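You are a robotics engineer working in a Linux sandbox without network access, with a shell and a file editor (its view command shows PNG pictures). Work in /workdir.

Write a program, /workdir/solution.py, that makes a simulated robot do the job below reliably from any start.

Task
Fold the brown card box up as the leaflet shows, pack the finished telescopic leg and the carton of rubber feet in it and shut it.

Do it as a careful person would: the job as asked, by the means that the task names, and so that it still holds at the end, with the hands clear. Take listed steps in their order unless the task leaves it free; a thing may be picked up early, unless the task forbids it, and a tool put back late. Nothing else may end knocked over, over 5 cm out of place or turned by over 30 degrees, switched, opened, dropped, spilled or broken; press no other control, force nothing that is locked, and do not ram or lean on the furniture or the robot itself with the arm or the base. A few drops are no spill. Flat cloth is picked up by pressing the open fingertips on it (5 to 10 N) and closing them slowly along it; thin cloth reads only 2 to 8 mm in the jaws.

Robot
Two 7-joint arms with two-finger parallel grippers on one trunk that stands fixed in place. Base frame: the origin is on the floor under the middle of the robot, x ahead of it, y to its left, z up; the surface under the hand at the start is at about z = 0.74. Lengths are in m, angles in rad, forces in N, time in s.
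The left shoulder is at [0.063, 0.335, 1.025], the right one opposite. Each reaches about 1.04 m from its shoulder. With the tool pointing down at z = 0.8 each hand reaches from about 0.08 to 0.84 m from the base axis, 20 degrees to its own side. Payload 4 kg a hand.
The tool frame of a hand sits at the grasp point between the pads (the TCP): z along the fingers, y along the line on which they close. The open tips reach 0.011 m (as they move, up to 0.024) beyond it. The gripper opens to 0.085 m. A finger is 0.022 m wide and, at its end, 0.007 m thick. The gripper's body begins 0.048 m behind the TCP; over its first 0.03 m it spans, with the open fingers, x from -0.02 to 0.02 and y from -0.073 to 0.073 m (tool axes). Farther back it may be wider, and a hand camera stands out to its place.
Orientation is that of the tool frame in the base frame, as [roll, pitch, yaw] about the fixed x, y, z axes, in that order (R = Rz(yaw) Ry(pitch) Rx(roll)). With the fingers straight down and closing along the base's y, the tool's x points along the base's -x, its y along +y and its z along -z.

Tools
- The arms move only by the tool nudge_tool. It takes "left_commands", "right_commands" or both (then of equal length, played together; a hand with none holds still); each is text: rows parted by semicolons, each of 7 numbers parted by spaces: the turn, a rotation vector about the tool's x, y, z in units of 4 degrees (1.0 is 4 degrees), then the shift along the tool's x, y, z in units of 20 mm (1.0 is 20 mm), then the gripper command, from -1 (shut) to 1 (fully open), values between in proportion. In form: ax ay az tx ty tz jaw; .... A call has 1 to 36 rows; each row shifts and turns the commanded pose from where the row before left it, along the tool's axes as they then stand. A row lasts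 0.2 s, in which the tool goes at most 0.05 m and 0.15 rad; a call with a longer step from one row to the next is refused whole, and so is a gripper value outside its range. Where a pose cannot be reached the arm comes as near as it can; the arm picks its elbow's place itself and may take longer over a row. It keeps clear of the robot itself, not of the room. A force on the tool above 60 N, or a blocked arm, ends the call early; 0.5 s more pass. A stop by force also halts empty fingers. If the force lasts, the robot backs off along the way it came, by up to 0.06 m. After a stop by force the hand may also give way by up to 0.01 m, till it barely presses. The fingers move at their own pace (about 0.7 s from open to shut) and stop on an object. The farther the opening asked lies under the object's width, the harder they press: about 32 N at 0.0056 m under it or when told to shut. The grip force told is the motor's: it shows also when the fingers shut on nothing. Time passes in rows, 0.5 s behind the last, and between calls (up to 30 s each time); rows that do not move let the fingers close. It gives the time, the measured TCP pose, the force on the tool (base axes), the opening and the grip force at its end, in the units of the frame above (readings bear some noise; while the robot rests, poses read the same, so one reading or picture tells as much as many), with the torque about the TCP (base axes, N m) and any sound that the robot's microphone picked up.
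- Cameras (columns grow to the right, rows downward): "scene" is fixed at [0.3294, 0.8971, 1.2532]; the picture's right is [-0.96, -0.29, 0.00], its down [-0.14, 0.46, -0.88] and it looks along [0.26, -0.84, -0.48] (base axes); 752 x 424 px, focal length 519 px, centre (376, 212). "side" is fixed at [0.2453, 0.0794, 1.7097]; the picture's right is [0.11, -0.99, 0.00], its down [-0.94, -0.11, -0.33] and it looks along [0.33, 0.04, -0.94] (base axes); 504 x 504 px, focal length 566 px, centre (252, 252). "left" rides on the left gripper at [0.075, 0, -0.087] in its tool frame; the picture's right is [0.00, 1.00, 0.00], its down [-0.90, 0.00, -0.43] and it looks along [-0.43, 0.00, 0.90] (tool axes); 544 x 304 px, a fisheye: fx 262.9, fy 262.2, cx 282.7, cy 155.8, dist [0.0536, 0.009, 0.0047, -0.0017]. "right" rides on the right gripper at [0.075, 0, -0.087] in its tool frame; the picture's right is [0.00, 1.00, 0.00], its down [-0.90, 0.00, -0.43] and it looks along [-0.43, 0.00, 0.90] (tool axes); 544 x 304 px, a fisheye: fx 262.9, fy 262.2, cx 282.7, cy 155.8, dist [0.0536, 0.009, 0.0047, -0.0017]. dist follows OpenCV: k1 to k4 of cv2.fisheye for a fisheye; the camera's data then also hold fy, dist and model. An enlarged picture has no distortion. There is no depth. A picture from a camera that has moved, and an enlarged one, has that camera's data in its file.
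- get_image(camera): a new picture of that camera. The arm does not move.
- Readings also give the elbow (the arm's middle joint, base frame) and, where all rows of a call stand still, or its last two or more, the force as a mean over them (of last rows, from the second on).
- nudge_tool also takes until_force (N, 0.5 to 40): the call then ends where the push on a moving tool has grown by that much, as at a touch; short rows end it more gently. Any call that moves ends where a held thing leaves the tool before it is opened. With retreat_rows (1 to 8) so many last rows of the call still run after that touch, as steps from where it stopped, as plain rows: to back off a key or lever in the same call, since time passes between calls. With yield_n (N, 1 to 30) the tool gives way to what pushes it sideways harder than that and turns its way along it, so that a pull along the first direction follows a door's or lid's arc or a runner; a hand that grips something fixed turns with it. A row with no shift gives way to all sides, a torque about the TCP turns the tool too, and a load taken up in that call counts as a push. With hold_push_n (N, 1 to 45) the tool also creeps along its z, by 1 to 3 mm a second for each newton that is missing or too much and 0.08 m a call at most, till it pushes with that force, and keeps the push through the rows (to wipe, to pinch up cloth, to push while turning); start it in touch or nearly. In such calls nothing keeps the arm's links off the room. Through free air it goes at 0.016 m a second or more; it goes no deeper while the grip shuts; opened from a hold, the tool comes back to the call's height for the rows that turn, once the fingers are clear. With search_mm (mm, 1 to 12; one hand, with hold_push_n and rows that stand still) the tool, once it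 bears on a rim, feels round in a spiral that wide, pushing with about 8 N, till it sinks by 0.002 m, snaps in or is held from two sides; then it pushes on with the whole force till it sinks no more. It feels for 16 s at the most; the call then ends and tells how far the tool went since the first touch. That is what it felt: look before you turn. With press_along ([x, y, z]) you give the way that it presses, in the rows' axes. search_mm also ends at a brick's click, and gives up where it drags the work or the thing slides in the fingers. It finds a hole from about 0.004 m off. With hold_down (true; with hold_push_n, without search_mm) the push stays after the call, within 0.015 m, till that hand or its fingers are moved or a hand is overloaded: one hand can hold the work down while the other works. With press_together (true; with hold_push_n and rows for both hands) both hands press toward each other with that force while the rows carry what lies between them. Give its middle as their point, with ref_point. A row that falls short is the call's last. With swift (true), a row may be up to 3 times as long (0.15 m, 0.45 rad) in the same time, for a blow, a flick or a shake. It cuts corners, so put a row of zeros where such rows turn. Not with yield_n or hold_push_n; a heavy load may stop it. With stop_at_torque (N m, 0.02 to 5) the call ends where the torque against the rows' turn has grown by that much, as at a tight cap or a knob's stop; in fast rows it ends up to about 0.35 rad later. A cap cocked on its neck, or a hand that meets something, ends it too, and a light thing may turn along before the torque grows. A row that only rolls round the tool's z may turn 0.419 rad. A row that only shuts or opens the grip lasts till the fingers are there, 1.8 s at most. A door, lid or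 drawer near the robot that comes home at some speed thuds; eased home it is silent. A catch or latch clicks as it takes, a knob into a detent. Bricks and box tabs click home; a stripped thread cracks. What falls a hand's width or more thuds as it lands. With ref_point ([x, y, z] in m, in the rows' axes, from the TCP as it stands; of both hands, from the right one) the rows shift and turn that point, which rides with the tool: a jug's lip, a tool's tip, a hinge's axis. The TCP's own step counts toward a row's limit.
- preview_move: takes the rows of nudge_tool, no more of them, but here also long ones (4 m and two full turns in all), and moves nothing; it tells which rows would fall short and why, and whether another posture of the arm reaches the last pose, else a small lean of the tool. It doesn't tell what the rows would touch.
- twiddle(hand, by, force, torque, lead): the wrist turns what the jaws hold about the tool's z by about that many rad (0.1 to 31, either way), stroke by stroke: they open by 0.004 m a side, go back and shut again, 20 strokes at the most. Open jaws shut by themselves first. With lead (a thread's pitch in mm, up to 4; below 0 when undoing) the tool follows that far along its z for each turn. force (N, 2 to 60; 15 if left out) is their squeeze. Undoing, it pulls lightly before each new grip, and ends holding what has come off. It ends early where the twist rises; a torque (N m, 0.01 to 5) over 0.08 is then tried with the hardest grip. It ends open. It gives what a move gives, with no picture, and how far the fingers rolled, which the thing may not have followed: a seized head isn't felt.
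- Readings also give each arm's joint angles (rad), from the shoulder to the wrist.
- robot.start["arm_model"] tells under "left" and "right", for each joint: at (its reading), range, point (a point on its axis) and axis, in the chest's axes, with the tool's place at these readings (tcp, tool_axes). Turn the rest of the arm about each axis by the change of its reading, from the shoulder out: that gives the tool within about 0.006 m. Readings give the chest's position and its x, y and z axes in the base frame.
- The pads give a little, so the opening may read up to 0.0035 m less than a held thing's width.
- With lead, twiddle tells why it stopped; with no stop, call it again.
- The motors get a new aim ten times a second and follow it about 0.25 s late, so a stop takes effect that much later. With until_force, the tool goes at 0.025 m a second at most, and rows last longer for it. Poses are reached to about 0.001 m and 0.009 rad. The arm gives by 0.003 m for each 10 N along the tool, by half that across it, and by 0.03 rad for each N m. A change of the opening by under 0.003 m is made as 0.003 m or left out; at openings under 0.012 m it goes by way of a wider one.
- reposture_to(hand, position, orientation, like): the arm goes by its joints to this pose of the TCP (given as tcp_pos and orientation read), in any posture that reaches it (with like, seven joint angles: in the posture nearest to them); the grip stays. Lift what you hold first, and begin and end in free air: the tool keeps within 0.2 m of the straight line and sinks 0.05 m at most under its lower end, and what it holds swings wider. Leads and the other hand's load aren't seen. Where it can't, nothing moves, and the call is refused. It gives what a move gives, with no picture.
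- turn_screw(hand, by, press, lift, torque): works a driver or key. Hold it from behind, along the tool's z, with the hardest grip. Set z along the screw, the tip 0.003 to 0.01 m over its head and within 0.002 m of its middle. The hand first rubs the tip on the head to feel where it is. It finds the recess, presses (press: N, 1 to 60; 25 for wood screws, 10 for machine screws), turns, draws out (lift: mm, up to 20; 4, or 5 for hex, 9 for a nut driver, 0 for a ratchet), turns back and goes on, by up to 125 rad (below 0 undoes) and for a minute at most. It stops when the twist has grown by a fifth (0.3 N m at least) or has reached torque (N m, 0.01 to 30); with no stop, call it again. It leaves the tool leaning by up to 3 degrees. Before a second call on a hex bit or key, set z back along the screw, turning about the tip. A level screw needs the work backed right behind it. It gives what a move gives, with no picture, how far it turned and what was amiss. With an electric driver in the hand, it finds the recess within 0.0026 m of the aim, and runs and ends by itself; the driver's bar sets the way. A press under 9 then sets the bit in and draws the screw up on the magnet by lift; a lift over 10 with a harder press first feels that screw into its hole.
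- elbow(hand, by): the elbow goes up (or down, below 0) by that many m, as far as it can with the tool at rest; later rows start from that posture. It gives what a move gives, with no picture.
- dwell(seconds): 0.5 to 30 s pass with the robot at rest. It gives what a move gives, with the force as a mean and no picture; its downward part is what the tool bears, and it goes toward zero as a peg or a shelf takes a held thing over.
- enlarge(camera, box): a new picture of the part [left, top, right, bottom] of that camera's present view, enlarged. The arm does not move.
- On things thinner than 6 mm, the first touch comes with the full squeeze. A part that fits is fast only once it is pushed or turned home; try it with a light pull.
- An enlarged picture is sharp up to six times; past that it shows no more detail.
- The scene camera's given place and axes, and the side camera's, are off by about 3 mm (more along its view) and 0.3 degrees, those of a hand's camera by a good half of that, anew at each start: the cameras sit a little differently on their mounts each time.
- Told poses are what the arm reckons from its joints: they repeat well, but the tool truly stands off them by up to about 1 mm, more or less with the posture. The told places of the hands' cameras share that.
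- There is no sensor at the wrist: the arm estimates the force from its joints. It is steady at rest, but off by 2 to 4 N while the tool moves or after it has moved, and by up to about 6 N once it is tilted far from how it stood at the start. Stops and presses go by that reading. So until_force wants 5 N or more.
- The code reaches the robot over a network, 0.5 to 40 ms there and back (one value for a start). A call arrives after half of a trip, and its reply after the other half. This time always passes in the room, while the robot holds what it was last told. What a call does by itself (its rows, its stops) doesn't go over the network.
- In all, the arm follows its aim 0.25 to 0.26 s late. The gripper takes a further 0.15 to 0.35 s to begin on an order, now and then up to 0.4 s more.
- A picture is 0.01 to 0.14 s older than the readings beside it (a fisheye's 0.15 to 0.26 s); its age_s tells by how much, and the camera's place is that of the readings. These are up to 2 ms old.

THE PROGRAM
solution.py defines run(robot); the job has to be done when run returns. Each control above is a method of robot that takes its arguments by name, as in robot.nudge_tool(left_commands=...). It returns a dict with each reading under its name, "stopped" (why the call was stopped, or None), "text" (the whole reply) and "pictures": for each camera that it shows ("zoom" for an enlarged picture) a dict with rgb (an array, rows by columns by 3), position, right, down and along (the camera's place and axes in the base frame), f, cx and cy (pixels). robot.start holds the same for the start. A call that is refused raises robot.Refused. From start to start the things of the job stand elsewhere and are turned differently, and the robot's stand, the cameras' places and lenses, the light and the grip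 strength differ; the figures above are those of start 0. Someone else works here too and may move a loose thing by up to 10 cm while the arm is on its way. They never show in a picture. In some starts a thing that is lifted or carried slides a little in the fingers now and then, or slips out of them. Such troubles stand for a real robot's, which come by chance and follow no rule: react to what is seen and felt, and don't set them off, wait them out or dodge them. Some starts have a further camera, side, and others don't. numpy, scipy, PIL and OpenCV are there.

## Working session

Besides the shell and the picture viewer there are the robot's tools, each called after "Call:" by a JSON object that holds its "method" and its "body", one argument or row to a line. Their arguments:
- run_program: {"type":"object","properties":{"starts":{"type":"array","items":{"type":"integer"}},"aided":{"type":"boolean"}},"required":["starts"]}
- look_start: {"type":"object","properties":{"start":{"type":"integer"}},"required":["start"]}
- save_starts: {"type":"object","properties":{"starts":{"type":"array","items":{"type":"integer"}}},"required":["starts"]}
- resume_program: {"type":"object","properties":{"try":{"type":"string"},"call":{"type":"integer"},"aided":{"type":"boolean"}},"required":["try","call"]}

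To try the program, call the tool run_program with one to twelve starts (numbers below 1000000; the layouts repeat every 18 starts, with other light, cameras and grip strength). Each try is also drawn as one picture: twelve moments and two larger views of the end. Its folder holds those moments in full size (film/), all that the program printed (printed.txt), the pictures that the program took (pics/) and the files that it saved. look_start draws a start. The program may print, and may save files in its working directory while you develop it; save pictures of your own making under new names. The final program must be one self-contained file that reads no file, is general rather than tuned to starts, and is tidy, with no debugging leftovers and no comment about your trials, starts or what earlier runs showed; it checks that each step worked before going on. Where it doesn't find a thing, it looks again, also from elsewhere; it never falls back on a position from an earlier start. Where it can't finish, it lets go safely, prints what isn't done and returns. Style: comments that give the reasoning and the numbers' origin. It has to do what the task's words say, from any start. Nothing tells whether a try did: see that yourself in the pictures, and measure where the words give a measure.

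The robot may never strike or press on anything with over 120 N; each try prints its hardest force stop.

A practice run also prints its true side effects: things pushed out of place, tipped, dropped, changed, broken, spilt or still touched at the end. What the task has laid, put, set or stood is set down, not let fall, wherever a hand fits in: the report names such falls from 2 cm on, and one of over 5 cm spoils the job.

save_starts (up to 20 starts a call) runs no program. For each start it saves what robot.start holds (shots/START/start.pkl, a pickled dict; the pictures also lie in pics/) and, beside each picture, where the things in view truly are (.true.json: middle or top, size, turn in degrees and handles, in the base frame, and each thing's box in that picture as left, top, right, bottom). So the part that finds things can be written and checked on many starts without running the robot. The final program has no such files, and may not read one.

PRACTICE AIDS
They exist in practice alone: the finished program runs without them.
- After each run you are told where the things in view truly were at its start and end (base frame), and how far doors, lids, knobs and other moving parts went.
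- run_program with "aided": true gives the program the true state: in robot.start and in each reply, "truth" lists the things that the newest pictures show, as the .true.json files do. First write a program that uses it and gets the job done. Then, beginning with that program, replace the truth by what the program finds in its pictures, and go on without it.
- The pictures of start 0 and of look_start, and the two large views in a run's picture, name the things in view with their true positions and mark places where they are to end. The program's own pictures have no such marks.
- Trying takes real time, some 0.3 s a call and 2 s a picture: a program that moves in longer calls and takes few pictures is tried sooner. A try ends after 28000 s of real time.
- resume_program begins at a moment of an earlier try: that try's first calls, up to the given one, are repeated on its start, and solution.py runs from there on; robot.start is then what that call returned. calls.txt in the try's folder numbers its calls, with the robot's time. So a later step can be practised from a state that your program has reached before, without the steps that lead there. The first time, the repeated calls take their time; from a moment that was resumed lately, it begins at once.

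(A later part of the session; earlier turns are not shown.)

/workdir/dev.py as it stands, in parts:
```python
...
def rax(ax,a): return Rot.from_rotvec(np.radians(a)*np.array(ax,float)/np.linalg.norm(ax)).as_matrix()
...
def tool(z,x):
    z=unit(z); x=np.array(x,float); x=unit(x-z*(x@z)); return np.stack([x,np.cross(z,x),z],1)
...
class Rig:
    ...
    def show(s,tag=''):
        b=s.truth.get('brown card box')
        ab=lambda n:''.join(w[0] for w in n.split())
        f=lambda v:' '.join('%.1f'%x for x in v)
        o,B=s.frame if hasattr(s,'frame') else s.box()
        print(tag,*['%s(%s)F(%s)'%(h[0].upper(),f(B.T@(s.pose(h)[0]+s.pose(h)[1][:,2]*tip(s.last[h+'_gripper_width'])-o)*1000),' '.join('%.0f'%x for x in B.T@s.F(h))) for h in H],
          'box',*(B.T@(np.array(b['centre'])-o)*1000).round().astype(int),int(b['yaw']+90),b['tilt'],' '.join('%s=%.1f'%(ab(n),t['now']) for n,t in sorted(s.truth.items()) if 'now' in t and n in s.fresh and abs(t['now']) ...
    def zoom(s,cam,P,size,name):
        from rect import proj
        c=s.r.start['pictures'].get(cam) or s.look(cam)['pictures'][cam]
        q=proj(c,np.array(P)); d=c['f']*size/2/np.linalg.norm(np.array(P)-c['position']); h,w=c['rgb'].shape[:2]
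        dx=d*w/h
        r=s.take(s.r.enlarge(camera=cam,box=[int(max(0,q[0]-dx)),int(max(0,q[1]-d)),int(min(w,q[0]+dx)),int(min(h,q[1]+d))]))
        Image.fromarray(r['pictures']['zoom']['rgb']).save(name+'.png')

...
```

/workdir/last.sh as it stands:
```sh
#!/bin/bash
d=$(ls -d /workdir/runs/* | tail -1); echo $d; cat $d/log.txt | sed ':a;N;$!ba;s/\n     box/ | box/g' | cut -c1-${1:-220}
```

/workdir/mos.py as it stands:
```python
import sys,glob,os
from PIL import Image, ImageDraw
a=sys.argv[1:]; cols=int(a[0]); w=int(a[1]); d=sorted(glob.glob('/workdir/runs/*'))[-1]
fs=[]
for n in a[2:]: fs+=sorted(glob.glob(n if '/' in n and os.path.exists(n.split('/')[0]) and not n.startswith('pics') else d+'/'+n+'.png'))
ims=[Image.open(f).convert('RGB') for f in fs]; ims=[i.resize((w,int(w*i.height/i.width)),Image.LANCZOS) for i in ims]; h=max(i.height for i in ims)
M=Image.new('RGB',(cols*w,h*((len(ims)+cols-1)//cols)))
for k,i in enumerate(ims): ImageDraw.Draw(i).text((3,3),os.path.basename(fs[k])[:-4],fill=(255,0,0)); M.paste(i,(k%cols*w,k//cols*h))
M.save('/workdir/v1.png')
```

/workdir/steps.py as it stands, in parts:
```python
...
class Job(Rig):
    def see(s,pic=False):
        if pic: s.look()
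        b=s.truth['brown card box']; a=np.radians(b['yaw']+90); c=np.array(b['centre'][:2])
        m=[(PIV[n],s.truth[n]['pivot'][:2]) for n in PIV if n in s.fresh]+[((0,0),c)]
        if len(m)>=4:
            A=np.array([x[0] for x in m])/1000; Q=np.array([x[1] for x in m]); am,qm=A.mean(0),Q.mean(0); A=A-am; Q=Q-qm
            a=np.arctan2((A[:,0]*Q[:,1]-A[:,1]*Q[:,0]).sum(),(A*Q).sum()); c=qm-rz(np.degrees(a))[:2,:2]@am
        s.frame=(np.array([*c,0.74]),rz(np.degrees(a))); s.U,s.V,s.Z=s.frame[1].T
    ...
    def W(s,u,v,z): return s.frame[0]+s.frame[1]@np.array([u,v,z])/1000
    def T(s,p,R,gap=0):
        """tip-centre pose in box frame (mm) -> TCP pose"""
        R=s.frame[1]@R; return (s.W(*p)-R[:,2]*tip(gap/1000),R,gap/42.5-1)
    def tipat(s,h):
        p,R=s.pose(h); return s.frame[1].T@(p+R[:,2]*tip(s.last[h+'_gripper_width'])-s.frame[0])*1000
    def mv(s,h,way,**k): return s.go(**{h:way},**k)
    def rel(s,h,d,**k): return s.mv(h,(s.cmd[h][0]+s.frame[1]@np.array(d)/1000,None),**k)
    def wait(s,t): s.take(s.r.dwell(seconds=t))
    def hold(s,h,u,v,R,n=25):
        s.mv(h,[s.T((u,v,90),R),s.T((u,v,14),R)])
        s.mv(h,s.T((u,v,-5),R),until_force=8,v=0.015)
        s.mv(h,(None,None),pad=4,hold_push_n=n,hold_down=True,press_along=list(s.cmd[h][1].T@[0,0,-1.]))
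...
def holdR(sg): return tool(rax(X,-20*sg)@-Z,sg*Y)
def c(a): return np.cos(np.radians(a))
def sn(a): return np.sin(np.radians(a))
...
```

```bash
cd /workdir; ./last.sh | grep -v STOP; python3 mos.py 2 700 a7 a11
```

```text
/workdir/runs/016_start8
table L(25.1 15.2 6.3)F(-4 5 25) R(-191.5 -0.1 -0.2)F(-1 -2 0) box 0 0 1 9 0 
edge L(27.0 14.8 5.9)F(-3 3 24) R(-181.8 -0.1 -0.2)F(0 -1 -1) box 2 0 1 9 0 
push 2 L(27.0 14.8 5.9)F(-3 2 24) R(-181.3 0.2 0.3)F(-2 -1 -0) box 2 0 1 9 0 
push 4 L(27.0 14.7 5.9)F(-3 2 24) R(-181.0 0.2 0.3)F(-4 -2 -0) box 2 0 1 9 0 
push 6 L(27.1 14.7 5.9)F(-2 2 24) R(-180.6 0.0 0.3)F(-7 -1 0) box 2 0 1 9 0 
push 8 L(28.1 14.8 5.9)F(-2 2 24) R(-180.0 0.1 0.3)F(-8 -2 0) box 3 -1 1 9 0 
a 1 L(28.5 14.7 5.9)F(-2 2 24) R(-179.6 0.0 0.5)F(-8 -1 -1) box 3 -1 1 9 0 
a 2 L(28.6 14.7 5.9)F(-2 2 24) R(-174.0 0.2 3.5)F(-1 -1 -2) box 3 -1 1 9 0 
a 3 L(28.6 14.7 5.9)F(-1 2 24) R(-173.4 0.0 5.1)F(-1 -1 -1) box 3 -1 1 9 0 
a 4 L(28.6 14.7 5.9)F(-2 2 24) R(-174.0 -0.1 7.1)F(-1 -1 -1) box 3 -1 1 9 0 
a 6 L(28.6 14.7 5.9)F(-1 2 24) R(-173.6 0.1 10.9)F(-0 -1 -1) box 3 -1 1 9 0 
a 8 L(28.6 14.7 5.9)F(-1 2 24) R(-173.1 -0.1 14.1)F(1 -1 -1) box 3 -1 1 9 0 
a 10 L(28.6 14.7 5.9)F(-2 2 24) R(-172.8 -0.1 17.5)F(1 0 -1) box 3 -1 1 9 0 
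a 14 L(28.6 14.7 5.9)F(-1 2 24) R(-171.5 0.2 25.2)F(-1 0 -2) box 3 -1 1 9 0 
a 18 L(28.6 14.7 5.9)F(-2 2 24) R(-169.6 -0.2 31.7)F(-1 -0 -1) box 3 -1 1 9 0 
a 22 L(28.6 14.7 5.9)F(-2 2 24) R(-167.6 0.3 38.6)F(-0 -0 -1) box 4 -1 1 9 0 
a 26 L(28.6 14.7 5.9)F(-1 2 24) R(-164.4 0.1 45.3)F(1 -0 -1) box 4 -1 1 9 0 
a 30 L(28.6 14.6 5.9)F(-2 2 24) R(-160.6 0.9 52.2)F(0 0 0) box 4 -1 1 9 0 
a 35 L(28.6 14.6 5.9)F(-2 2 24) R(-156.5 -0.4 59.7)F(0 0 -1) box 4 -1 1 9 0 
a 40 L(28.6 14.6 5.9)F(-1 2 24) R(-150.5 -0.3 66.5)F(0 -0 -1) box 4 -1 1 9 0 
table L(28.6 14.6 5.9)F(-1 2 24) R(-196.4 -0.2 -0.1)F(0 -1 -1) box 4 -1 1 9 0 
edge L(28.5 14.7 5.8)F(-1 2 24) R(-185.3 0.2 0.2)F(-1 -0 -1) box 4 -1 1 9 0 
push 2 L(28.5 14.7 5.8)F(-1 2 24) R(-185.3 0.3 0.2)F(-3 -1 -1) box 4 -1 1 9 0 
push 4 L(28.5 14.7 5.8)F(-1 2 23) R(-185.2 0.3 0.2)F(-6 -1 -0) box 4 -1 1 9 0 
push 6 L(28.6 14.7 5.8)F(-1 2 23) R(-185.0 0.3 0.2)F(-9 -2 0) box 4 -1 1 9 0 
push 8 L(29.4 14.7 5.9)F(1 1 21) R(-183.8 0.9 0.2)F(-11 -2 1) box 5 -1 1 9 0 
a 1 L(29.6 14.7 5.9)F(-0 2 24) R(-183.6 0.8 0.2)F(-10 -1 -2) box 5 -1 1 9 0 
a 2 L(29.8 14.6 5.9)F(0 2 25) R(-183.4 0.6 2.5)F(-9 -1 -1) box 5 -1 1 9 0 fw=1.1
a 3 L(29.9 14.6 5.9)F(0 2 24) R(-183.1 0.6 3.9)F(-8 -2 -0) box 5 -1 1 9 0 fw=1.5
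a 4 L(30.3 14.4 5.8)F(0 2 24) R(-183.2 0.7 5.9)F(-8 -1 -0) box 5 -1 1 9 0 fw=2.1 iw=0.6 wt=0.9
a 6 L(30.3 14.4 5.8)F(1 2 24) R(-182.8 0.4 8.9)F(-8 -1 -0) box 5 -1 1 9 0 fw=2.7 iw=1.6 wt=1.9
a 8 L(30.4 14.3 5.8)F(0 2 24) R(-182.2 0.6 13.5)F(-7 -1 -0) box 5 -1 1 9 0 fw=4.1 iw=2.6 wt=3.0
a 10 L(30.4 14.3 5.8)F(1 2 24) R(-181.6 0.5 17.4)F(-7 -2 -1) box 5 -1 1 9 0 fw=5.0 iw=3.6 wt=4.1
a 14 L(30.4 14.3 5.8)F(1 2 24) R(-180.0 0.6 24.4)F(-7 -2 -0) box 5 -1 1 9 0 fw=6.8 iw=5.6 wt=6.2
a 18 L(30.5 14.3 5.8)F(1 2 24) R(-177.7 0.6 31.6)F(-7 -1 -1) box 5 -1 1 9 0 fw=8.6 iw=7.7 wt=8.4
a 22 L(30.5 14.3 5.8)F(1 2 25) R(-170.1 0.9 38.4)F(0 -0 -1) box 6 -1 1 9 0 
a 26 L(30.5 14.3 5.8)F(1 2 24) R(-167.4 -0.1 45.4)F(0 -1 -2) box 6 -1 1 9 0 
a 30 L(30.5 14.3 5.8)F(0 2 24) R(-163.3 0.6 52.0)F(1 -0 -2) box 5 -1 1 9 0 
a 35 L(30.5 14.3 5.8)F(0 2 24) R(-159.7 0.6 59.8)F(0 1 -2) box 5 -1 1 9 0 
a 40 L(30.5 14.3 5.8)F(0 2 24) R(-154.3 1.0 66.8)F(1 0 -2) box 5 -1 1 9 0 
```

View /workdir/v1.png

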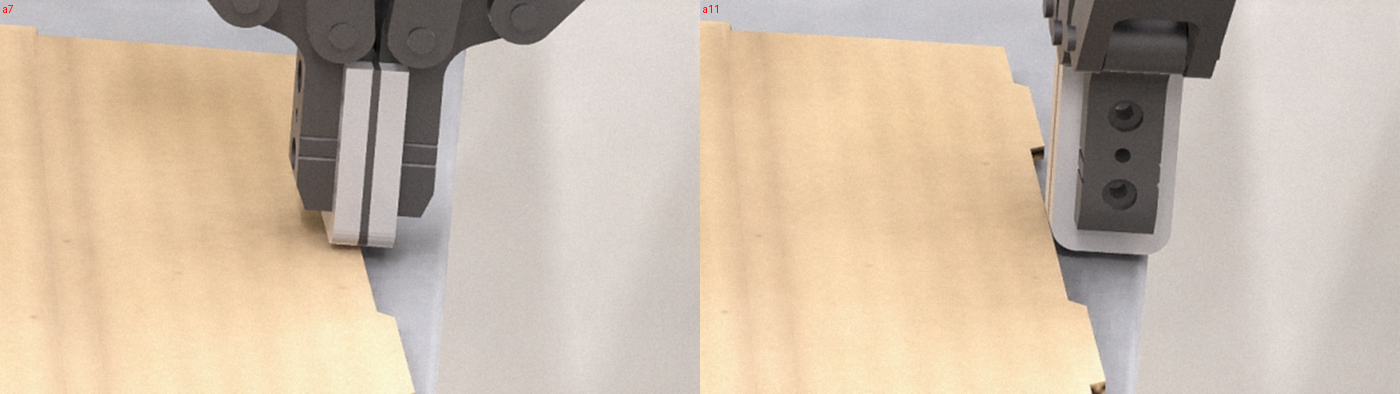

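```bash
cd /workdir
cat > solution.py <<'E'
import sys; sys.path.insert(0,'/workdir')
from steps import *
def run(robot):
    g=Job(robot); g.see(1); g.mute=('ear','side')
    h='right'
    g.mv('left',(None,None),pad=4,hold_push_n=40,hold_down=True,press_along=list(g.cmd['left'][1].T@[0,0,-1.]))
    for R,half in ((tool(-Z,X),11),):
        hinge=np.array((-66.5,0,1.5)); out=-X; L=111
        arc=lambda a,r,off=0:hinge+out*(r*c(a)+off*sn(a))+Z*(r*sn(a)-off*c(a))
        p=hinge+out*(L+half+7); p[2]=0
        g.mv(h,[g.T(p+Z*25,R),g.T(p+Z*7,R)])
        g.mv(h,g.T(p-Z*6,R),until_force=6,v=0.01); g.show('table')
        g.rel(h,(0,0,0.3)); g.rel(h,-out*20,until_force=5,v=0.01); g.show('edge')
        d=g.tipat(h)-arc(0,L,1.5)
        for i in (11,):
            g.mv(h,g.T(arc(0,L-i,1.5)+d,R),v=0.02); g.show('push %s'%i)
        for a in (2,4,6,8,10,14,18,22,26,30,35,40,45,50):
            g.mv(h,g.T(arc(a,L-11,1.5)+d,R),v=0.02); g.show('a %s'%a)
        g.rel(h,(-30,0,0)); g.show('free')
E
```

```text
(no output)
```

Call:
{"method": "resume_program", "body": {
  "try": "015_start8",
  "call": 88,
  "aided": true
}}

```text
start 8: the program ran to its end; ended at 218 s after 22 calls; force stops 0; side effects: spares box is still touched; picture: runs/017_start8/film.png
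truly, at the start (base frame, m): brown card box middle [0.463, 0.151, 0.741], turned -81.0 degrees; finished telescopic leg middle [0.431, -0.073, 0.76], turned 3.0 degrees; brown card box inside top [0.465, 0.151, 0.743], turned -81.0 degrees; carton of rubber feet middle [0.43, -0.136, 0.76], turned 3.0 degrees; brown card box left back ear middle [0.535, 0.287, 0.741], turned to 0.0 degrees (shut 90.0, open 0.0); brown card box left side middle [0.444, 0.273, 0.741], turned to 0.0 degrees (shut 90.0, open 0.0); order board middle [0.439, -0.105, 0.752], turned -87.0 degrees; brown card box left lid wing middle [0.628, 0.289, 0.741], turned to 0.0 degrees (shut 90.0, open 0.0); brown card box left front ear middle [0.353, 0.258, 0.741], turned to -0.0 degrees (shut 90.0, open 0.0); brown card box back wall middle [0.555, 0.165, 0.741], turned to -0.0 degrees (shut 90.0, open 0.0); brown card box right side middle [0.482, 0.029, 0.741], turned to 0.0 degrees (shut 90.0, open 0.0); brown card box lid middle [0.642, 0.179, 0.741], turned to -0.0 degrees (shut 90.0, open 0.0); brown card box right back ear middle [0.573, 0.043, 0.741], turned to 0.0 degrees (shut 90.0, open 0.0); brown card box right front ear middle [0.39, 0.015, 0.741], turned to -0.0 degrees (shut 90.0, open 0.0); brown card box front wall middle [0.371, 0.137, 0.741], turned to -0.0 degrees (shut 90.0, open 0.0); brown card box lid flap middle [0.724, 0.191, 0.741], turned to 0.0 degrees (shut 90.0, open 0.0)
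truly, at the end (base frame, m): brown card box middle [0.474, 0.154, 0.741], turned -81.0 degrees; finished telescopic leg middle [0.431, -0.075, 0.76], turned 4.0 degrees; brown card box inside top [0.476, 0.154, 0.743], turned -81.0 degrees; carton of rubber feet middle [0.43, -0.136, 0.76], turned 3.0 degrees; brown card box left back ear middle [0.527, 0.237, 0.773], turned to 87.4 degrees (shut 90.0, open 0.0); brown card box back wall middle [0.567, 0.169, 0.741], turned to 0.3 degrees (shut 90.0, open 0.0); brown card box left side middle [0.458, 0.255, 0.767], turned to 77.7 degrees (shut 90.0, open 0.0); brown card box right back ear middle [0.55, 0.091, 0.774], turned to 87.3 degrees (shut 90.0, open 0.0); brown card box inner wall middle [0.324, 0.13, 0.742], turned to -1.0 degrees (shut 90.0, open 0.0); brown card box wall top middle [0.353, 0.134, 0.742], turned to -1.0 degrees (shut 90.0, open 0.0); brown card box left front ear middle [0.399, 0.216, 0.774], turned to 86.3 degrees (shut 90.0, open 0.0); brown card box right side middle [0.491, 0.053, 0.767], turned to 77.2 degrees (shut 90.0, open 0.0); brown card box front wall middle [0.382, 0.139, 0.742], turned to 1.0 degrees (shut 90.0, open 0.0); brown card box right front ear middle [0.423, 0.071, 0.774], turned to 87.6 degrees (shut 90.0, open 0.0); brown card box lid middle [0.653, 0.182, 0.742], turned to -0.2 degrees (shut 90.0, open 0.0); brown card box left lid wing middle [0.639, 0.293, 0.742], turned to 0.0 degrees (shut 90.0, open 0.0)
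truly, parts that move: brown card box left back ear turns from 90 (shut) to 0 (open) degrees: 0 at the start, 0 to 87.5 on the way, 87.4 at the end; brown card box left side turns from 90 (shut) to 0 (open) degrees: 0 at the start, 0 to 77.8 on the way, 77.7 at the end; brown card box left lid wing turns from 90 (shut) to 0 (open) degrees: 0 at the start, 0 to 0 on the way, 0 at the end; brown card box left front ear turns from 90 (shut) to 0 (open) degrees: -0 at the start, -0 to 86.4 on the way, 86.3 at the end; brown card box back wall turns from 90 (shut) to 0 (open) degrees: -0 at the start, -0 to 0.3 on the way, 0.3 at the end; brown card box right side turns from 90 (shut) to 0 (open) degrees: 0 at the start, 0 to 77.3 on the way, 77.2 at the end; brown card box lid turns from 90 (shut) to 0 (open) degrees: -0 at the start, -0.2 to -0 on the way, -0.2 at the end; brown card box right back ear turns from 90 (shut) to 0 (open) degrees: 0 at the start, 0 to 87.4 on the way, 87.3 at the end
```

```bash
cd /workdir; ./last.sh | grep -v STOP
```

```text
/workdir/runs/017_start8
table L(25.2 15.1 6.2)F(-6 6 39) R(-194.9 0.0 -0.3)F(0 -1 -2) box 0 0 1 9 0 
edge L(25.5 15.1 5.9)F(-6 5 39) R(-187.8 0.5 -0.2)F(-2 -0 -1) box 1 0 1 9 0 
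push 11 L(28.9 14.7 5.7)F(-5 3 40) R(-184.6 -0.2 0.1)F(-12 -2 0) box 4 -1 1 9 0 
a 2 L(29.1 14.5 5.7)F(-4 3 39) R(-184.1 -0.2 1.6)F(-11 -2 -2) box 4 -1 1 9 0 fw=0.9
a 4 L(29.3 14.5 5.7)F(-4 3 40) R(-183.8 0.0 5.1)F(-11 -2 -1) box 5 -1 1 9 0 fw=2.1 wt=0.7
a 6 L(29.4 14.3 5.8)F(-3 2 39) R(-183.4 -0.1 9.3)F(-9 -1 -1) box 5 -1 1 9 0 fw=2.9 iw=1.7 wt=2.0
a 8 L(29.6 14.3 5.8)F(-3 2 40) R(-182.6 -0.0 12.9)F(-8 -1 -1) box 5 -1 1 9 0 fw=4.0 iw=2.5 wt=2.9
a 10 L(29.7 14.3 5.8)F(-3 2 39) R(-182.2 -0.3 16.6)F(-8 -2 -1) box 5 -1 1 9 0 fw=4.7 iw=3.6 wt=4.1
a 14 L(29.8 14.2 5.8)F(-3 3 39) R(-180.4 -0.1 23.9)F(-8 -1 -2) box 5 -1 1 9 0 fw=6.1 iw=6.3 wt=6.8
a 18 L(29.9 14.2 5.8)F(-3 2 39) R(-178.3 -0.1 30.3)F(-9 -2 -0) box 5 -1 1 9 0 fw=7.8 iw=8.0 wt=8.7
a 22 L(30.1 14.4 5.6)F(-3 2 39) R(-175.5 -0.1 37.0)F(-8 -1 1) box 5 -1 1 9 0 fw=9.8 iw=9.9 wt=10.7
a 26 L(30.1 14.3 5.6)F(-3 2 39) R(-172.6 -0.1 43.9)F(-7 -1 1) box 5 -1 1 9 0 fw=11.9 iw=11.6 wt=12.5
a 30 L(30.2 14.3 5.6)F(-2 2 39) R(-168.0 0.3 50.4)F(-6 -1 2) box 5 -1 1 9 0 fw=13.3 iw=13.2 wt=14.2
a 35 L(30.2 14.3 5.6)F(-3 2 39) R(-159.4 -0.4 57.4)F(0 -0 -1) box 5 -1 1 9 0 fw=1.0 iw=-1.0 wt=-1.0
a 40 L(30.2 14.3 5.6)F(-3 2 39) R(-154.0 -0.1 65.3)F(0 -0 -1) box 5 -1 1 9 0 fw=1.0 iw=-1.0 wt=-1.0
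a 45 L(30.2 14.3 5.6)F(-3 2 39) R(-148.1 0.1 70.3)F(1 -1 -0) box 5 -1 1 9 0 fw=1.0 iw=-1.0 wt=-1.0
a 50 L(30.3 14.2 5.6)F(-3 2 39) R(-142.2 -0.0 77.0)F(1 -0 -0) box 5 -1 1 9 0 fw=1.0 iw=-1.0 wt=-1.0
free L(30.3 14.3 5.6)F(-3 2 39) R(-170.9 -0.2 76.9)F(-0 0 -1) box 5 -1 1 9 0 fw=1.0 iw=-1.0 wt=-1.0
```

```bash
cd /workdir; cat > solution.py <<'E'
import sys; sys.path.insert(0,'/workdir')
from steps import *
def run(robot):
    g=Job(robot); g.see(1); g.mute=('ear','side')
    h='right'
    g.mv('left',(None,None),pad=4,hold_push_n=40,hold_down=True,press_along=list(g.cmd['left'][1].T@[0,0,-1.]))
    for R,half in ((tool(-Z,X),11),):
        hinge=np.array((-66.5,0,1.5)); out=-X; L=111
        arc=lambda a,r,off=0:hinge+out*(r*c(a)+off*sn(a))+Z*(r*sn(a)-off*c(a))
        p=hinge+out*(L+half+7); p[2]=0
        g.mv(h,[g.T(p+Z*25,R),g.T(p+Z*7,R)])
        g.mv(h,g.T(p-Z*6,R),until_force=6,v=0.01); g.show('table')
        g.rel(h,(0,0,0.3)); g.rel(h,-out*20,until_force=5,v=0.01); g.show('edge')
        g.rel(h,-out*11,v=0.02); g.show('push')
        d=g.tipat(h)-arc(0,L,1.5)
        for a in (4,8,14,18,22,26,30,35,40,45,50,55,60,65,70):
            g.mv(h,g.T(arc(a,L-8-min(a,35)/35*5,1.5)+d,R),v=0.02); g.show('a %s'%a)
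        g.zoom('scene',g.W(-90,0,40),0.2,'a')
E
```

```text
(no output)
```

Call:
{"method": "resume_program", "body": {
  "try": "015_start8",
  "call": 88,
  "aided": true
}}

```text
start 8: the program ran to its end; ended at 220 s after 24 calls; force stops 0; side effects: spares box is still touched; picture: runs/018_start8/film.png
truly, at the start (base frame, m): brown card box middle [0.463, 0.151, 0.741], turned -81.0 degrees; finished telescopic leg middle [0.431, -0.073, 0.76], turned 3.0 degrees; brown card box inside top [0.465, 0.151, 0.743], turned -81.0 degrees; carton of rubber feet middle [0.43, -0.136, 0.76], turned 3.0 degrees; brown card box left back ear middle [0.535, 0.287, 0.741], turned to 0.0 degrees (shut 90.0, open 0.0); brown card box left side middle [0.444, 0.273, 0.741], turned to 0.0 degrees (shut 90.0, open 0.0); order board middle [0.439, -0.105, 0.752], turned -87.0 degrees; brown card box left lid wing middle [0.628, 0.289, 0.741], turned to 0.0 degrees (shut 90.0, open 0.0); brown card box left front ear middle [0.353, 0.258, 0.741], turned to -0.0 degrees (shut 90.0, open 0.0); brown card box back wall middle [0.555, 0.165, 0.741], turned to -0.0 degrees (shut 90.0, open 0.0); brown card box right side middle [0.482, 0.029, 0.741], turned to 0.0 degrees (shut 90.0, open 0.0); brown card box lid middle [0.642, 0.179, 0.741], turned to -0.0 degrees (shut 90.0, open 0.0); brown card box right back ear middle [0.573, 0.043, 0.741], turned to 0.0 degrees (shut 90.0, open 0.0); brown card box right front ear middle [0.39, 0.015, 0.741], turned to -0.0 degrees (shut 90.0, open 0.0); brown card box front wall middle [0.371, 0.137, 0.741], turned to -0.0 degrees (shut 90.0, open 0.0); brown card box lid flap middle [0.724, 0.191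, 0.741], turned to 0.0 degrees (shut 90.0, open 0.0)
truly, at the end (base frame, m): brown card box middle [0.475, 0.154, 0.741], turned -81.0 degrees; finished telescopic leg middle [0.431, -0.075, 0.76], turned 4.0 degrees; brown card box inside top [0.477, 0.154, 0.743], turned -81.0 degrees; carton of rubber feet middle [0.43, -0.136, 0.76], turned 3.0 degrees; brown card box left back ear middle [0.527, 0.237, 0.774], turned to 87.5 degrees (shut 90.0, open 0.0); brown card box back wall middle [0.567, 0.169, 0.741], turned to 0.2 degrees (shut 90.0, open 0.0); brown card box left side middle [0.459, 0.255, 0.767], turned to 77.7 degrees (shut 90.0, open 0.0); brown card box right back ear middle [0.55, 0.091, 0.774], turned to 87.3 degrees (shut 90.0, open 0.0); brown card box left front ear middle [0.399, 0.216, 0.774], turned to 86.3 degrees (shut 90.0, open 0.0); brown card box wall top middle [0.353, 0.134, 0.742], turned to 5.7 degrees (shut 90.0, open 0.0); brown card box front wall middle [0.383, 0.139, 0.741], turned to -0.0 degrees (shut 90.0, open 0.0); brown card box inner wall middle [0.324, 0.129, 0.744], turned to -1.6 degrees (shut 90.0, open 0.0); brown card box right front ear middle [0.423, 0.071, 0.774], turned to 87.7 degrees (shut 90.0, open 0.0); brown card box right side middle [0.491, 0.053, 0.767], turned to 77.2 degrees (shut 90.0, open 0.0); brown card box lid middle [0.654, 0.183, 0.742], turned to -0.2 degrees (shut 90.0, open 0.0); brown card box left lid wing middle [0.639, 0.293, 0.742], turned to 0.0 degrees (shut 90.0, open 0.0)
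truly, parts that move: brown card box left back ear turns from 90 (shut) to 0 (open) degrees: 0 at the start, 0 to 87.5 on the way, 87.5 at the end; brown card box left side turns from 90 (shut) to 0 (open) degrees: 0 at the start, 0 to 77.8 on the way, 77.7 at the end; brown card box left lid wing turns from 90 (shut) to 0 (open) degrees: 0 at the start, 0 to 0 on the way, 0 at the end; brown card box left front ear turns from 90 (shut) to 0 (open) degrees: -0 at the start, -0 to 86.4 on the way, 86.3 at the end; brown card box back wall turns from 90 (shut) to 0 (open) degrees: -0 at the start, -0 to 0.2 on the way, 0.2 at the end; brown card box right side turns from 90 (shut) to 0 (open) degrees: 0 at the start, 0 to 77.3 on the way, 77.2 at the end; brown card box lid turns from 90 (shut) to 0 (open) degrees: -0 at the start, -0.2 to -0 on the way, -0.2 at the end; brown card box right back ear turns from 90 (shut) to 0 (open) degrees: 0 at the start, 0 to 87.4 on the way, 87.3 at the end
```

```bash
cd /workdir; ./last.sh | grep -v STOP
```

```text
/workdir/runs/018_start8
table L(25.2 15.1 6.2)F(-6 5 39) R(-195.1 0.2 -0.3)F(-0 -1 -1) box 0 0 1 9 0 
edge L(25.6 15.1 5.9)F(-6 5 39) R(-187.8 0.6 -0.2)F(-2 -0 -1) box 1 0 1 9 0 
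push L(28.8 14.7 5.8)F(-5 2 37) R(-184.9 -0.1 -0.2)F(-13 -2 0) box 4 -1 1 9 0 
a 4 L(29.3 14.5 5.8)F(-5 3 40) R(-184.2 -0.2 5.7)F(-11 -1 -1) box 4 -1 1 9 0 fw=2.3 wt=0.8
a 8 L(29.4 14.3 5.5)F(-5 3 40) R(-183.0 -0.3 12.6)F(-12 -1 -0) box 5 -1 1 9 0 fw=3.5 iw=3.0 wt=3.4
a 14 L(29.9 14.2 5.5)F(-4 2 39) R(-180.4 -0.5 23.4)F(-10 -1 1) box 5 -1 1 9 0 fw=4.8 iw=7.3 wt=7.9
a 18 L(30.1 14.3 5.7)F(-3 2 39) R(-177.0 -0.4 30.8)F(-10 -1 1) box 5 -1 1 9 0 fw=5.5 iw=10.8 wt=11.4
a 22 L(30.3 14.2 5.7)F(-3 2 39) R(-174.0 -0.7 37.6)F(-10 -1 1) box 6 -1 1 9 0 fw=7.1 iw=13.2 wt=13.8
a 26 L(30.5 14.2 5.7)F(-3 2 39) R(-169.9 -0.5 44.4)F(-9 -1 1) box 6 -1 1 9 0 fw=8.3 iw=14.6 wt=18.1
a 30 L(30.5 14.2 5.7)F(-3 2 39) R(-164.1 0.4 50.3)F(-6 -1 2) box 6 -1 1 9 0 fw=7.5 iw=14.6 wt=25.4
a 35 L(30.5 14.2 5.7)F(-3 2 39) R(-154.5 -0.3 56.5)F(-0 0 0) box 6 -1 1 9 0 iw=-1.6 wt=5.7
a 40 L(30.6 14.2 5.7)F(-3 2 39) R(-149.9 -0.9 63.3)F(0 0 -1) box 6 -1 1 9 0 iw=-1.6 wt=5.7
a 45 L(30.6 14.1 5.7)F(-3 2 39) R(-144.1 -0.2 69.1)F(-0 0 -1) box 6 -1 1 9 0 iw=-1.6 wt=5.7
a 50 L(30.6 14.1 5.7)F(-3 2 39) R(-137.3 -0.4 74.9)F(0 -0 -1) box 6 -1 1 9 0 iw=-1.6 wt=5.7
a 55 L(30.6 14.1 5.7)F(-3 2 39) R(-131.1 -0.1 80.5)F(0 0 -1) box 6 -1 1 9 0 iw=-1.6 wt=5.7
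a 60 L(30.6 14.1 5.7)F(-3 2 39) R(-123.8 -0.7 85.1)F(-1 0 -1) box 6 -1 1 9 0 iw=-1.6 wt=5.7
a 65 L(30.6 14.1 5.7)F(-3 2 39) R(-115.9 -0.7 88.9)F(-0 -0 -2) box 6 -1 1 9 0 iw=-1.6 wt=5.7
a 70 L(30.6 14.1 5.7)F(-3 2 39) R(-108.4 -0.5 92.1)F(-0 -1 -2) box 6 -1 1 9 0 iw=-1.6 wt=5.7
```

```bash
cd /workdir
cat > solution.py <<'E'
import sys; sys.path.insert(0,'/workdir')
from steps import *
def run(robot):
    g=Job(robot); g.see(1); g.mute=('ear','side')
    R=tool(-Z,-Y); h='right'
    g.mv('right',[g.T((0,-30,90),holdR(-1)),g.T((-111,-116,110),R)])
    HR=tool(rax(Y,20)@-Z,X)
    g.hold('left',-44,10,HR,40); g.see(1)
    r=45; p=np.array([-66.5-r,-116,0])
    g.mv(h,[g.T(p+Z*25,R),g.T(p+Z*7,R)])
    g.mv(h,g.T(p-Z*6,R),until_force=6,v=0.01); g.show('table')
    g.rel(h,(0,0,0.3)); g.rel(h,Y*20,until_force=5,v=0.01); g.show('edge')
    g.rel(h,Y*8,v=0.02); g.show('push')
    p0=g.tipat(h); p0[1]+=6
    for a in (2,4,8,12,16,20,25,30,35,40,45,50,55,60):
        g.mv(h,g.T(p0+[r*(1-c(a)),0,r*sn(a)],R),v=0.02); g.show('a %s'%a)
    g.zoom('scene',g.W(-90,0,40),0.2,'a')
E
```

```text
(no output)
```

Call:
{"method": "resume_program", "body": {
  "try": "014_start8",
  "call": 82,
  "aided": true
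}}

```text
start 8: the program ran to its end; ended at 210 s after 27 calls; force stops 0; side effects: spares box is still touched; picture: runs/019_start8/film.png
truly, at the start (base frame, m): brown card box middle [0.463, 0.151, 0.741], turned -81.0 degrees; finished telescopic leg middle [0.431, -0.073, 0.76], turned 3.0 degrees; brown card box inside top [0.465, 0.151, 0.743], turned -81.0 degrees; carton of rubber feet middle [0.43, -0.136, 0.76], turned 3.0 degrees; brown card box left back ear middle [0.535, 0.287, 0.741], turned to 0.0 degrees (shut 90.0, open 0.0); brown card box left side middle [0.444, 0.273, 0.741], turned to 0.0 degrees (shut 90.0, open 0.0); order board middle [0.439, -0.105, 0.752], turned -87.0 degrees; brown card box left lid wing middle [0.628, 0.289, 0.741], turned to 0.0 degrees (shut 90.0, open 0.0); brown card box left front ear middle [0.353, 0.258, 0.741], turned to -0.0 degrees (shut 90.0, open 0.0); brown card box back wall middle [0.555, 0.165, 0.741], turned to -0.0 degrees (shut 90.0, open 0.0); brown card box right side middle [0.482, 0.029, 0.741], turned to 0.0 degrees (shut 90.0, open 0.0); brown card box lid middle [0.642, 0.179, 0.741], turned to -0.0 degrees (shut 90.0, open 0.0); brown card box right back ear middle [0.573, 0.043, 0.741], turned to 0.0 degrees (shut 90.0, open 0.0); brown card box right front ear middle [0.39, 0.015, 0.741], turned to -0.0 degrees (shut 90.0, open 0.0); brown card box front wall middle [0.371, 0.137, 0.741], turned to -0.0 degrees (shut 90.0, open 0.0); brown card box lid flap middle [0.724, 0.191, 0.741], turned to 0.0 degrees (shut 90.0, open 0.0)
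truly, at the end (base frame, m): brown card box middle [0.47, 0.154, 0.741], turned -81.0 degrees; finished telescopic leg middle [0.431, -0.075, 0.76], turned 4.0 degrees; carton of rubber feet middle [0.43, -0.136, 0.76], turned 3.0 degrees; brown card box right front ear middle [0.418, 0.071, 0.774], turned to 87.7 degrees (shut 90.0, open 0.0); brown card box front wall middle [0.378, 0.139, 0.741], turned to 0.0 degrees (shut 90.0, open 0.0); brown card box left front ear middle [0.394, 0.216, 0.774], turned to 86.4 degrees (shut 90.0, open 0.0); brown card box wall top middle [0.348, 0.135, 0.742], turned to 0.0 degrees (shut 90.0, open 0.0); brown card box right side middle [0.486, 0.053, 0.767], turned to 77.2 degrees (shut 90.0, open 0.0); brown card box left side middle [0.454, 0.255, 0.768], turned to 77.8 degrees (shut 90.0, open 0.0); brown card box left back ear middle [0.522, 0.237, 0.774], turned to 87.5 degrees (shut 90.0, open 0.0); brown card box inner wall middle [0.319, 0.13, 0.742], turned to -0.0 degrees (shut 90.0, open 0.0); brown card box right back ear middle [0.545, 0.091, 0.774], turned to 87.4 degrees (shut 90.0, open 0.0); brown card box back wall middle [0.562, 0.169, 0.741], turned to 0.1 degrees (shut 90.0, open 0.0); order board middle [0.439, -0.105, 0.752], turned -87.0 degrees; brown card box lid middle [0.649, 0.183, 0.742], turned to -0.0 degrees (shut 90.0, open 0.0); brown card box left lid wing middle [0.634, 0.293, 0.742], turned to 0.0 degrees (shut 90.0, open 0.0)
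truly, parts that move: brown card box left back ear turns from 90 (shut) to 0 (open) degrees: 0 at the start, 0 to 87.5 on the way, 87.5 at the end; brown card box left side turns from 90 (shut) to 0 (open) degrees: 0 at the start, 0 to 77.8 on the way, 77.8 at the end; brown card box left lid wing turns from 90 (shut) to 0 (open) degrees: 0 at the start, 0 to 0 on the way, 0 at the end; brown card box left front ear turns from 90 (shut) to 0 (open) degrees: -0 at the start, -0 to 86.4 on the way, 86.4 at the end; brown card box back wall turns from 90 (shut) to 0 (open) degrees: -0 at the start, -0 to 0.1 on the way, 0.1 at the end; brown card box right side turns from 90 (shut) to 0 (open) degrees: 0 at the start, 0 to 77.3 on the way, 77.2 at the end; brown card box lid turns from 90 (shut) to 0 (open) degrees: -0 at the start, -0.1 to -0 on the way, -0 at the end; brown card box right back ear turns from 90 (shut) to 0 (open) degrees: 0 at the start, 0 to 87.4 on the way, 87.4 at the end
```

```bash
cd /workdir; ./last.sh | grep -v STOP
```

```text
/workdir/runs/019_start8
table L(-43.8 10.2 6.0)F(-8 6 42) R(-111.8 -115.7 -0.5)F(-1 -1 -1) box 0 0 1 9 0 
edge L(-43.7 10.1 6.0)F(-8 6 42) R(-111.5 -109.2 0.1)F(-0 -1 -2) box 0 0 1 9 0 
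push L(-43.7 10.1 6.0)F(-8 6 42) R(-111.7 -109.1 0.1)F(-1 -13 2) box 0 0 1 9 0 
a 2 L(-43.7 10.2 6.0)F(-8 6 41) R(-111.6 -109.0 0.2)F(1 -9 -2) box 0 0 1 9 0 
a 4 L(-43.6 10.2 6.0)F(-8 6 42) R(-111.4 -109.1 1.6)F(1 -8 -2) box 0 0 1 9 0 fw=1.9
a 8 L(-43.6 10.2 6.0)F(-8 6 41) R(-111.4 -109.1 3.6)F(-0 -8 -3) box 0 0 1 9 0 fw=4.3
a 12 L(-43.6 10.2 6.0)F(-8 6 41) R(-111.3 -109.0 6.6)F(0 -8 -4) box 1 0 1 9 0 fw=7.6
a 16 L(-43.5 10.2 6.0)F(-7 6 41) R(-109.3 -103.1 11.8)F(-1 -1 -2) box 1 0 1 9 0 
a 20 L(-43.4 10.2 6.0)F(-8 6 42) R(-108.3 -102.7 14.8)F(-1 -1 -1) box 1 0 1 9 0 
a 25 L(-43.4 10.2 6.0)F(-8 6 42) R(-106.1 -103.8 18.6)F(-1 -1 -2) box 1 0 1 9 0 
a 30 L(-43.3 10.0 6.0)F(-8 6 41) R(-104.9 -103.1 22.2)F(-0 -0 -1) box 1 0 1 9 0 
a 35 L(-43.3 10.0 6.0)F(-7 6 42) R(-103.3 -102.7 25.3)F(-1 -0 -1) box 1 0 1 9 0 
a 40 L(-43.3 10.0 6.0)F(-7 6 41) R(-100.9 -103.5 28.1)F(-1 0 -1) box 1 0 1 9 0 
a 45 L(-43.3 9.9 6.0)F(-7 6 41) R(-97.8 -102.9 30.9)F(0 1 -2) box 1 0 1 9 0 
a 50 L(-43.2 9.9 6.0)F(-7 5 41) R(-94.8 -103.0 33.9)F(-0 0 -1) box 1 0 1 9 0 
a 55 L(-43.2 9.9 6.0)F(-7 6 41) R(-92.2 -103.5 36.3)F(-0 0 -1) box 1 0 1 9 0 
a 60 L(-43.2 9.9 6.0)F(-7 5 41) R(-88.5 -103.6 38.5)F(-0 1 -1) box 1 0 1 9 0 
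```

```bash
cd /workdir; cat runs/019_start8/calls.txt | sed -n 86,94p; cat > solution.py <<'E'
import sys; sys.path.insert(0,'/workdir')
from steps import *
def run(robot):
    g=Job(robot); g.see(1); g.mute=('ear','side')
    R=tool(-Z,-Y); h='right'
    r=47; p=np.array([-66.5-r,-116,0])
    g.mv(h,[g.T(p+Z*25,R),g.T(p+Z*7,R)])
    g.mv(h,g.T(p-Z*6,R),until_force=6,v=0.01); g.show('table')
    g.rel(h,(0,0,0.3)); g.rel(h,Y*20,until_force=5,v=0.01); g.show('edge')
    p0=g.tipat(h); p0[1]+=12
    for a in (0,4,8,12,16,20,25,30,35,40,45,50,55,60):
        g.mv(h,g.T(p0+[r*(1-c(a)),0,r*sn(a)],R),v=0.02); g.show('a %s'%a)
    g.zoom('scene',g.W(-90,0,40),0.2,'a')
E
```

```text
86 190.8 s nudge_tool
87 192.3 s nudge_tool
88 192.4 s get_image
89 193.9 s nudge_tool
90 195.8 s nudge_tool
91 196.6 s nudge_tool
92 198.5 s nudge_tool
93 199.4 s nudge_tool
94 200.1 s nudge_tool
```

Call:
{"method": "resume_program", "body": {
  "try": "019_start8",
  "call": 88,
  "aided": true
}}

```text
start 8: the program ran to its end; ended at 211 s after 21 calls; force stops 0; side effects: spares box is still touched; picture: runs/020_start8/film.png
truly, at the start (base frame, m): brown card box middle [0.463, 0.151, 0.741], turned -81.0 degrees; finished telescopic leg middle [0.431, -0.073, 0.76], turned 3.0 degrees; brown card box inside top [0.465, 0.151, 0.743], turned -81.0 degrees; carton of rubber feet middle [0.43, -0.136, 0.76], turned 3.0 degrees; brown card box left back ear middle [0.535, 0.287, 0.741], turned to 0.0 degrees (shut 90.0, open 0.0); brown card box left side middle [0.444, 0.273, 0.741], turned to 0.0 degrees (shut 90.0, open 0.0); order board middle [0.439, -0.105, 0.752], turned -87.0 degrees; brown card box left lid wing middle [0.628, 0.289, 0.741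], turned to 0.0 degrees (shut 90.0, open 0.0); brown card box left front ear middle [0.353, 0.258, 0.741], turned to -0.0 degrees (shut 90.0, open 0.0); brown card box back wall middle [0.555, 0.165, 0.741], turned to -0.0 degrees (shut 90.0, open 0.0); brown card box right side middle [0.482, 0.029, 0.741], turned to 0.0 degrees (shut 90.0, open 0.0); brown card box lid middle [0.642, 0.179, 0.741], turned to -0.0 degrees (shut 90.0, open 0.0); brown card box right back ear middle [0.573, 0.043, 0.741], turned to 0.0 degrees (shut 90.0, open 0.0); brown card box right front ear middle [0.39, 0.015, 0.741], turned to -0.0 degrees (shut 90.0, open 0.0); brown card box front wall middle [0.371, 0.137, 0.741], turned to -0.0 degrees (shut 90.0, open 0.0); brown card box lid flap middle [0.724, 0.191, 0.741], turned to 0.0 degrees (shut 90.0, open 0.0)
truly, at the end (base frame, m): brown card box middle [0.47, 0.155, 0.741], turned -82.0 degrees; finished telescopic leg middle [0.431, -0.075, 0.76], turned 4.0 degrees; carton of rubber feet middle [0.43, -0.136, 0.76], turned 3.0 degrees; brown card box right front ear middle [0.418, 0.072, 0.774], turned to 87.7 degrees (shut 90.0, open 0.0); brown card box front wall middle [0.378, 0.141, 0.744], turned to 5.2 degrees (shut 90.0, open 0.0); brown card box left front ear middle [0.395, 0.218, 0.774], turned to 86.4 degrees (shut 90.0, open 0.0); brown card box wall top middle [0.349, 0.137, 0.747], turned to 0.0 degrees (shut 90.0, open 0.0); brown card box right side middle [0.485, 0.053, 0.767], turned to 77.2 degrees (shut 90.0, open 0.0); brown card box left side middle [0.455, 0.256, 0.768], turned to 77.8 degrees (shut 90.0, open 0.0); brown card box inner wall middle [0.32, 0.132, 0.749], turned to -0.0 degrees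 (shut 90.0, open 0.0); brown card box left back ear middle [0.523, 0.237, 0.774], turned to 87.5 degrees (shut 90.0, open 0.0); brown card box right back ear middle [0.545, 0.091, 0.774], turned to 87.4 degrees (shut 90.0, open 0.0); brown card box back wall middle [0.563, 0.168, 0.741], turned to 0.1 degrees (shut 90.0, open 0.0); order board middle [0.439, -0.105, 0.752], turned -87.0 degrees; brown card box lid middle [0.65, 0.181, 0.742], turned to -0.0 degrees (shut 90.0, open 0.0); brown card box left lid wing middle [0.636, 0.292, 0.742], turned to 0.0 degrees (shut 90.0, open 0.0)
truly, parts that move: brown card box left back ear turns from 90 (shut) to 0 (open) degrees: 0 at the start, 0 to 87.5 on the way, 87.5 at the end; brown card box left side turns from 90 (shut) to 0 (open) degrees: 0 at the start, 0 to 77.8 on the way, 77.8 at the end; brown card box left lid wing turns from 90 (shut) to 0 (open) degrees: 0 at the start, 0 to 0 on the way, 0 at the end; brown card box left front ear turns from 90 (shut) to 0 (open) degrees: -0 at the start, -0 to 86.4 on the way, 86.4 at the end; brown card box back wall turns from 90 (shut) to 0 (open) degrees: -0 at the start, -0 to 0.1 on the way, 0.1 at the end; brown card box right side turns from 90 (shut) to 0 (open) degrees: 0 at the start, 0 to 77.3 on the way, 77.2 at the end; brown card box lid turns from 90 (shut) to 0 (open) degrees: -0 at the start, -0.1 to -0 on the way, -0 at the end; brown card box right back ear turns from 90 (shut) to 0 (open) degrees: 0 at the start, 0 to 87.4 on the way, 87.4 at the end
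```

```bash
cd /workdir; ./last.sh | grep -v STOP
```

```text
/workdir/runs/020_start8
table L(-43.8 10.1 6.2)F(-8 6 41) R(-113.4 -115.5 -0.1)F(-0 -1 -0) box 0 0 1 9 0 
edge L(-43.7 10.1 6.2)F(-8 6 41) R(-113.7 -109.4 0.1)F(-0 -0 -1) box 0 0 1 9 0 
a 0 L(-43.0 10.6 5.9)F(-7 7 41) R(-113.8 -108.3 0.0)F(-0 -16 3) box 1 0 1 9 0 
a 4 L(-42.7 10.9 5.9)F(-7 7 41) R(-113.9 -107.8 0.4)F(1 -15 -2) box 1 1 1 9 0 
a 8 L(-42.7 11.0 5.9)F(-7 7 41) R(-113.9 -107.6 3.4)F(-1 -14 -3) box 1 1 1 9 0 fw=3.8
a 12 L(-42.6 11.0 5.9)F(-7 7 41) R(-113.7 -107.7 5.8)F(-1 -14 -4) box 1 1 1 9 0 fw=6.6
a 16 L(-42.6 11.1 5.9)F(-7 7 42) R(-113.4 -107.4 8.5)F(-1 -14 -4) box 1 1 1 9 0 fw=9.7
a 20 L(-42.6 11.1 5.9)F(-7 7 41) R(-112.6 -107.5 11.5)F(-1 -15 -6) box 1 1 1 9 0 fw=13.2
a 25 L(-42.7 11.2 6.1)F(-7 7 42) R(-111.7 -107.2 14.4)F(-3 -14 -5) box 1 1 1 9 0 fw=16.5
a 30 L(-42.7 11.2 6.1)F(-7 7 41) R(-110.4 -107.4 18.3)F(-3 -14 -5) box 1 1 1 8 0 fw=20.9
a 35 L(-42.6 11.3 6.1)F(-7 7 41) R(-108.3 -107.0 22.1)F(-3 -14 -4) box 1 1 1 8 0 fw=25.2
a 40 L(-42.5 11.2 6.1)F(-6 7 41) R(-103.0 -96.5 30.2)F(-0 0 -1) box 1 1 1 8 0 fw=5.2
a 45 L(-42.5 11.2 6.1)F(-6 7 41) R(-100.2 -96.3 33.3)F(-2 -1 -1) box 1 1 1 8 0 fw=5.2
a 50 L(-42.4 11.1 6.1)F(-6 7 41) R(-96.9 -97.4 35.9)F(-2 -1 -1) box 1 1 1 8 0 fw=5.2
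a 55 L(-42.4 11.1 6.1)F(-6 7 42) R(-94.0 -97.2 38.4)F(-1 -1 -1) box 1 1 1 8 0 fw=5.2
a 60 L(-42.4 11.1 6.1)F(-6 7 41) R(-90.6 -97.5 40.3)F(-0 -0 -1) box 1 1 1 8 0 fw=5.2
```

```bash
cd /workdir
cat >> steps.py <<'E'
def edgepry(g,h,R,hinge,rad,push,r,a0,angles,press):
    """hinge: point at the end of the crease; rad: flat direction of panel; push: toward the card"""
    p=np.array(hinge,float)+rad*r*c(a0)-push*18; p[2]=0
    g.mv(h,[g.T(p+Z*max(g.tipat(h)[2],25),R),g.T(p+Z*7,R)])
    g.mv(h,g.T(p-Z*6,R),until_force=6,v=0.01)
    g.rel(h,(0,0,0.3)); g.rel(h,push*20,until_force=5,v=0.01); g.show('edge')
    p0=g.tipat(h)+push*press
    P=lambda a:g.T(p0+rad*r*(c(a)-c(a0))+Z*r*(sn(a)-sn(a0)),R)
    g.mv(h,P(a0),v=0.02)
    g.mv(h,[P(a) for a in angles],v=0.025); g.show('pry')
    return P
E
cat > solution.py <<'E'
import sys; sys.path.insert(0,'/workdir')
from steps import *
def run(robot):
    g=Job(robot); g.see(1); g.mute=('ear',)
    R=tool(-Z,-Y); h='right'
    P=edgepry(g,h,R,(-66.5,-98,0),-X,Y,47,0,(5,10,15,20,25,30),12); g.wait(2)
    g.mv(h,[P(a) for a in (20,10)],v=0.04); g.rel(h,-Y*19,v=0.04); g.show('set')
    P=edgepry(g,h,R,(-66.5,-98,0),-X,Y,44,6,range(10,51,5),11)
    for a in (55,60,65,70,75,80):
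        g.mv(h,P(a),v=0.03); g.show('a%d'%a)
    g.zoom('scene',g.W(-60,0,50),0.2,'a')
    g.wait(4)
    g.mv(h,[P(a) for a in (70,60,50,42)],v=0.04); g.rel(h,-Y*19,v=0.04); g.show('set')
E
```

```text
(no output)
```

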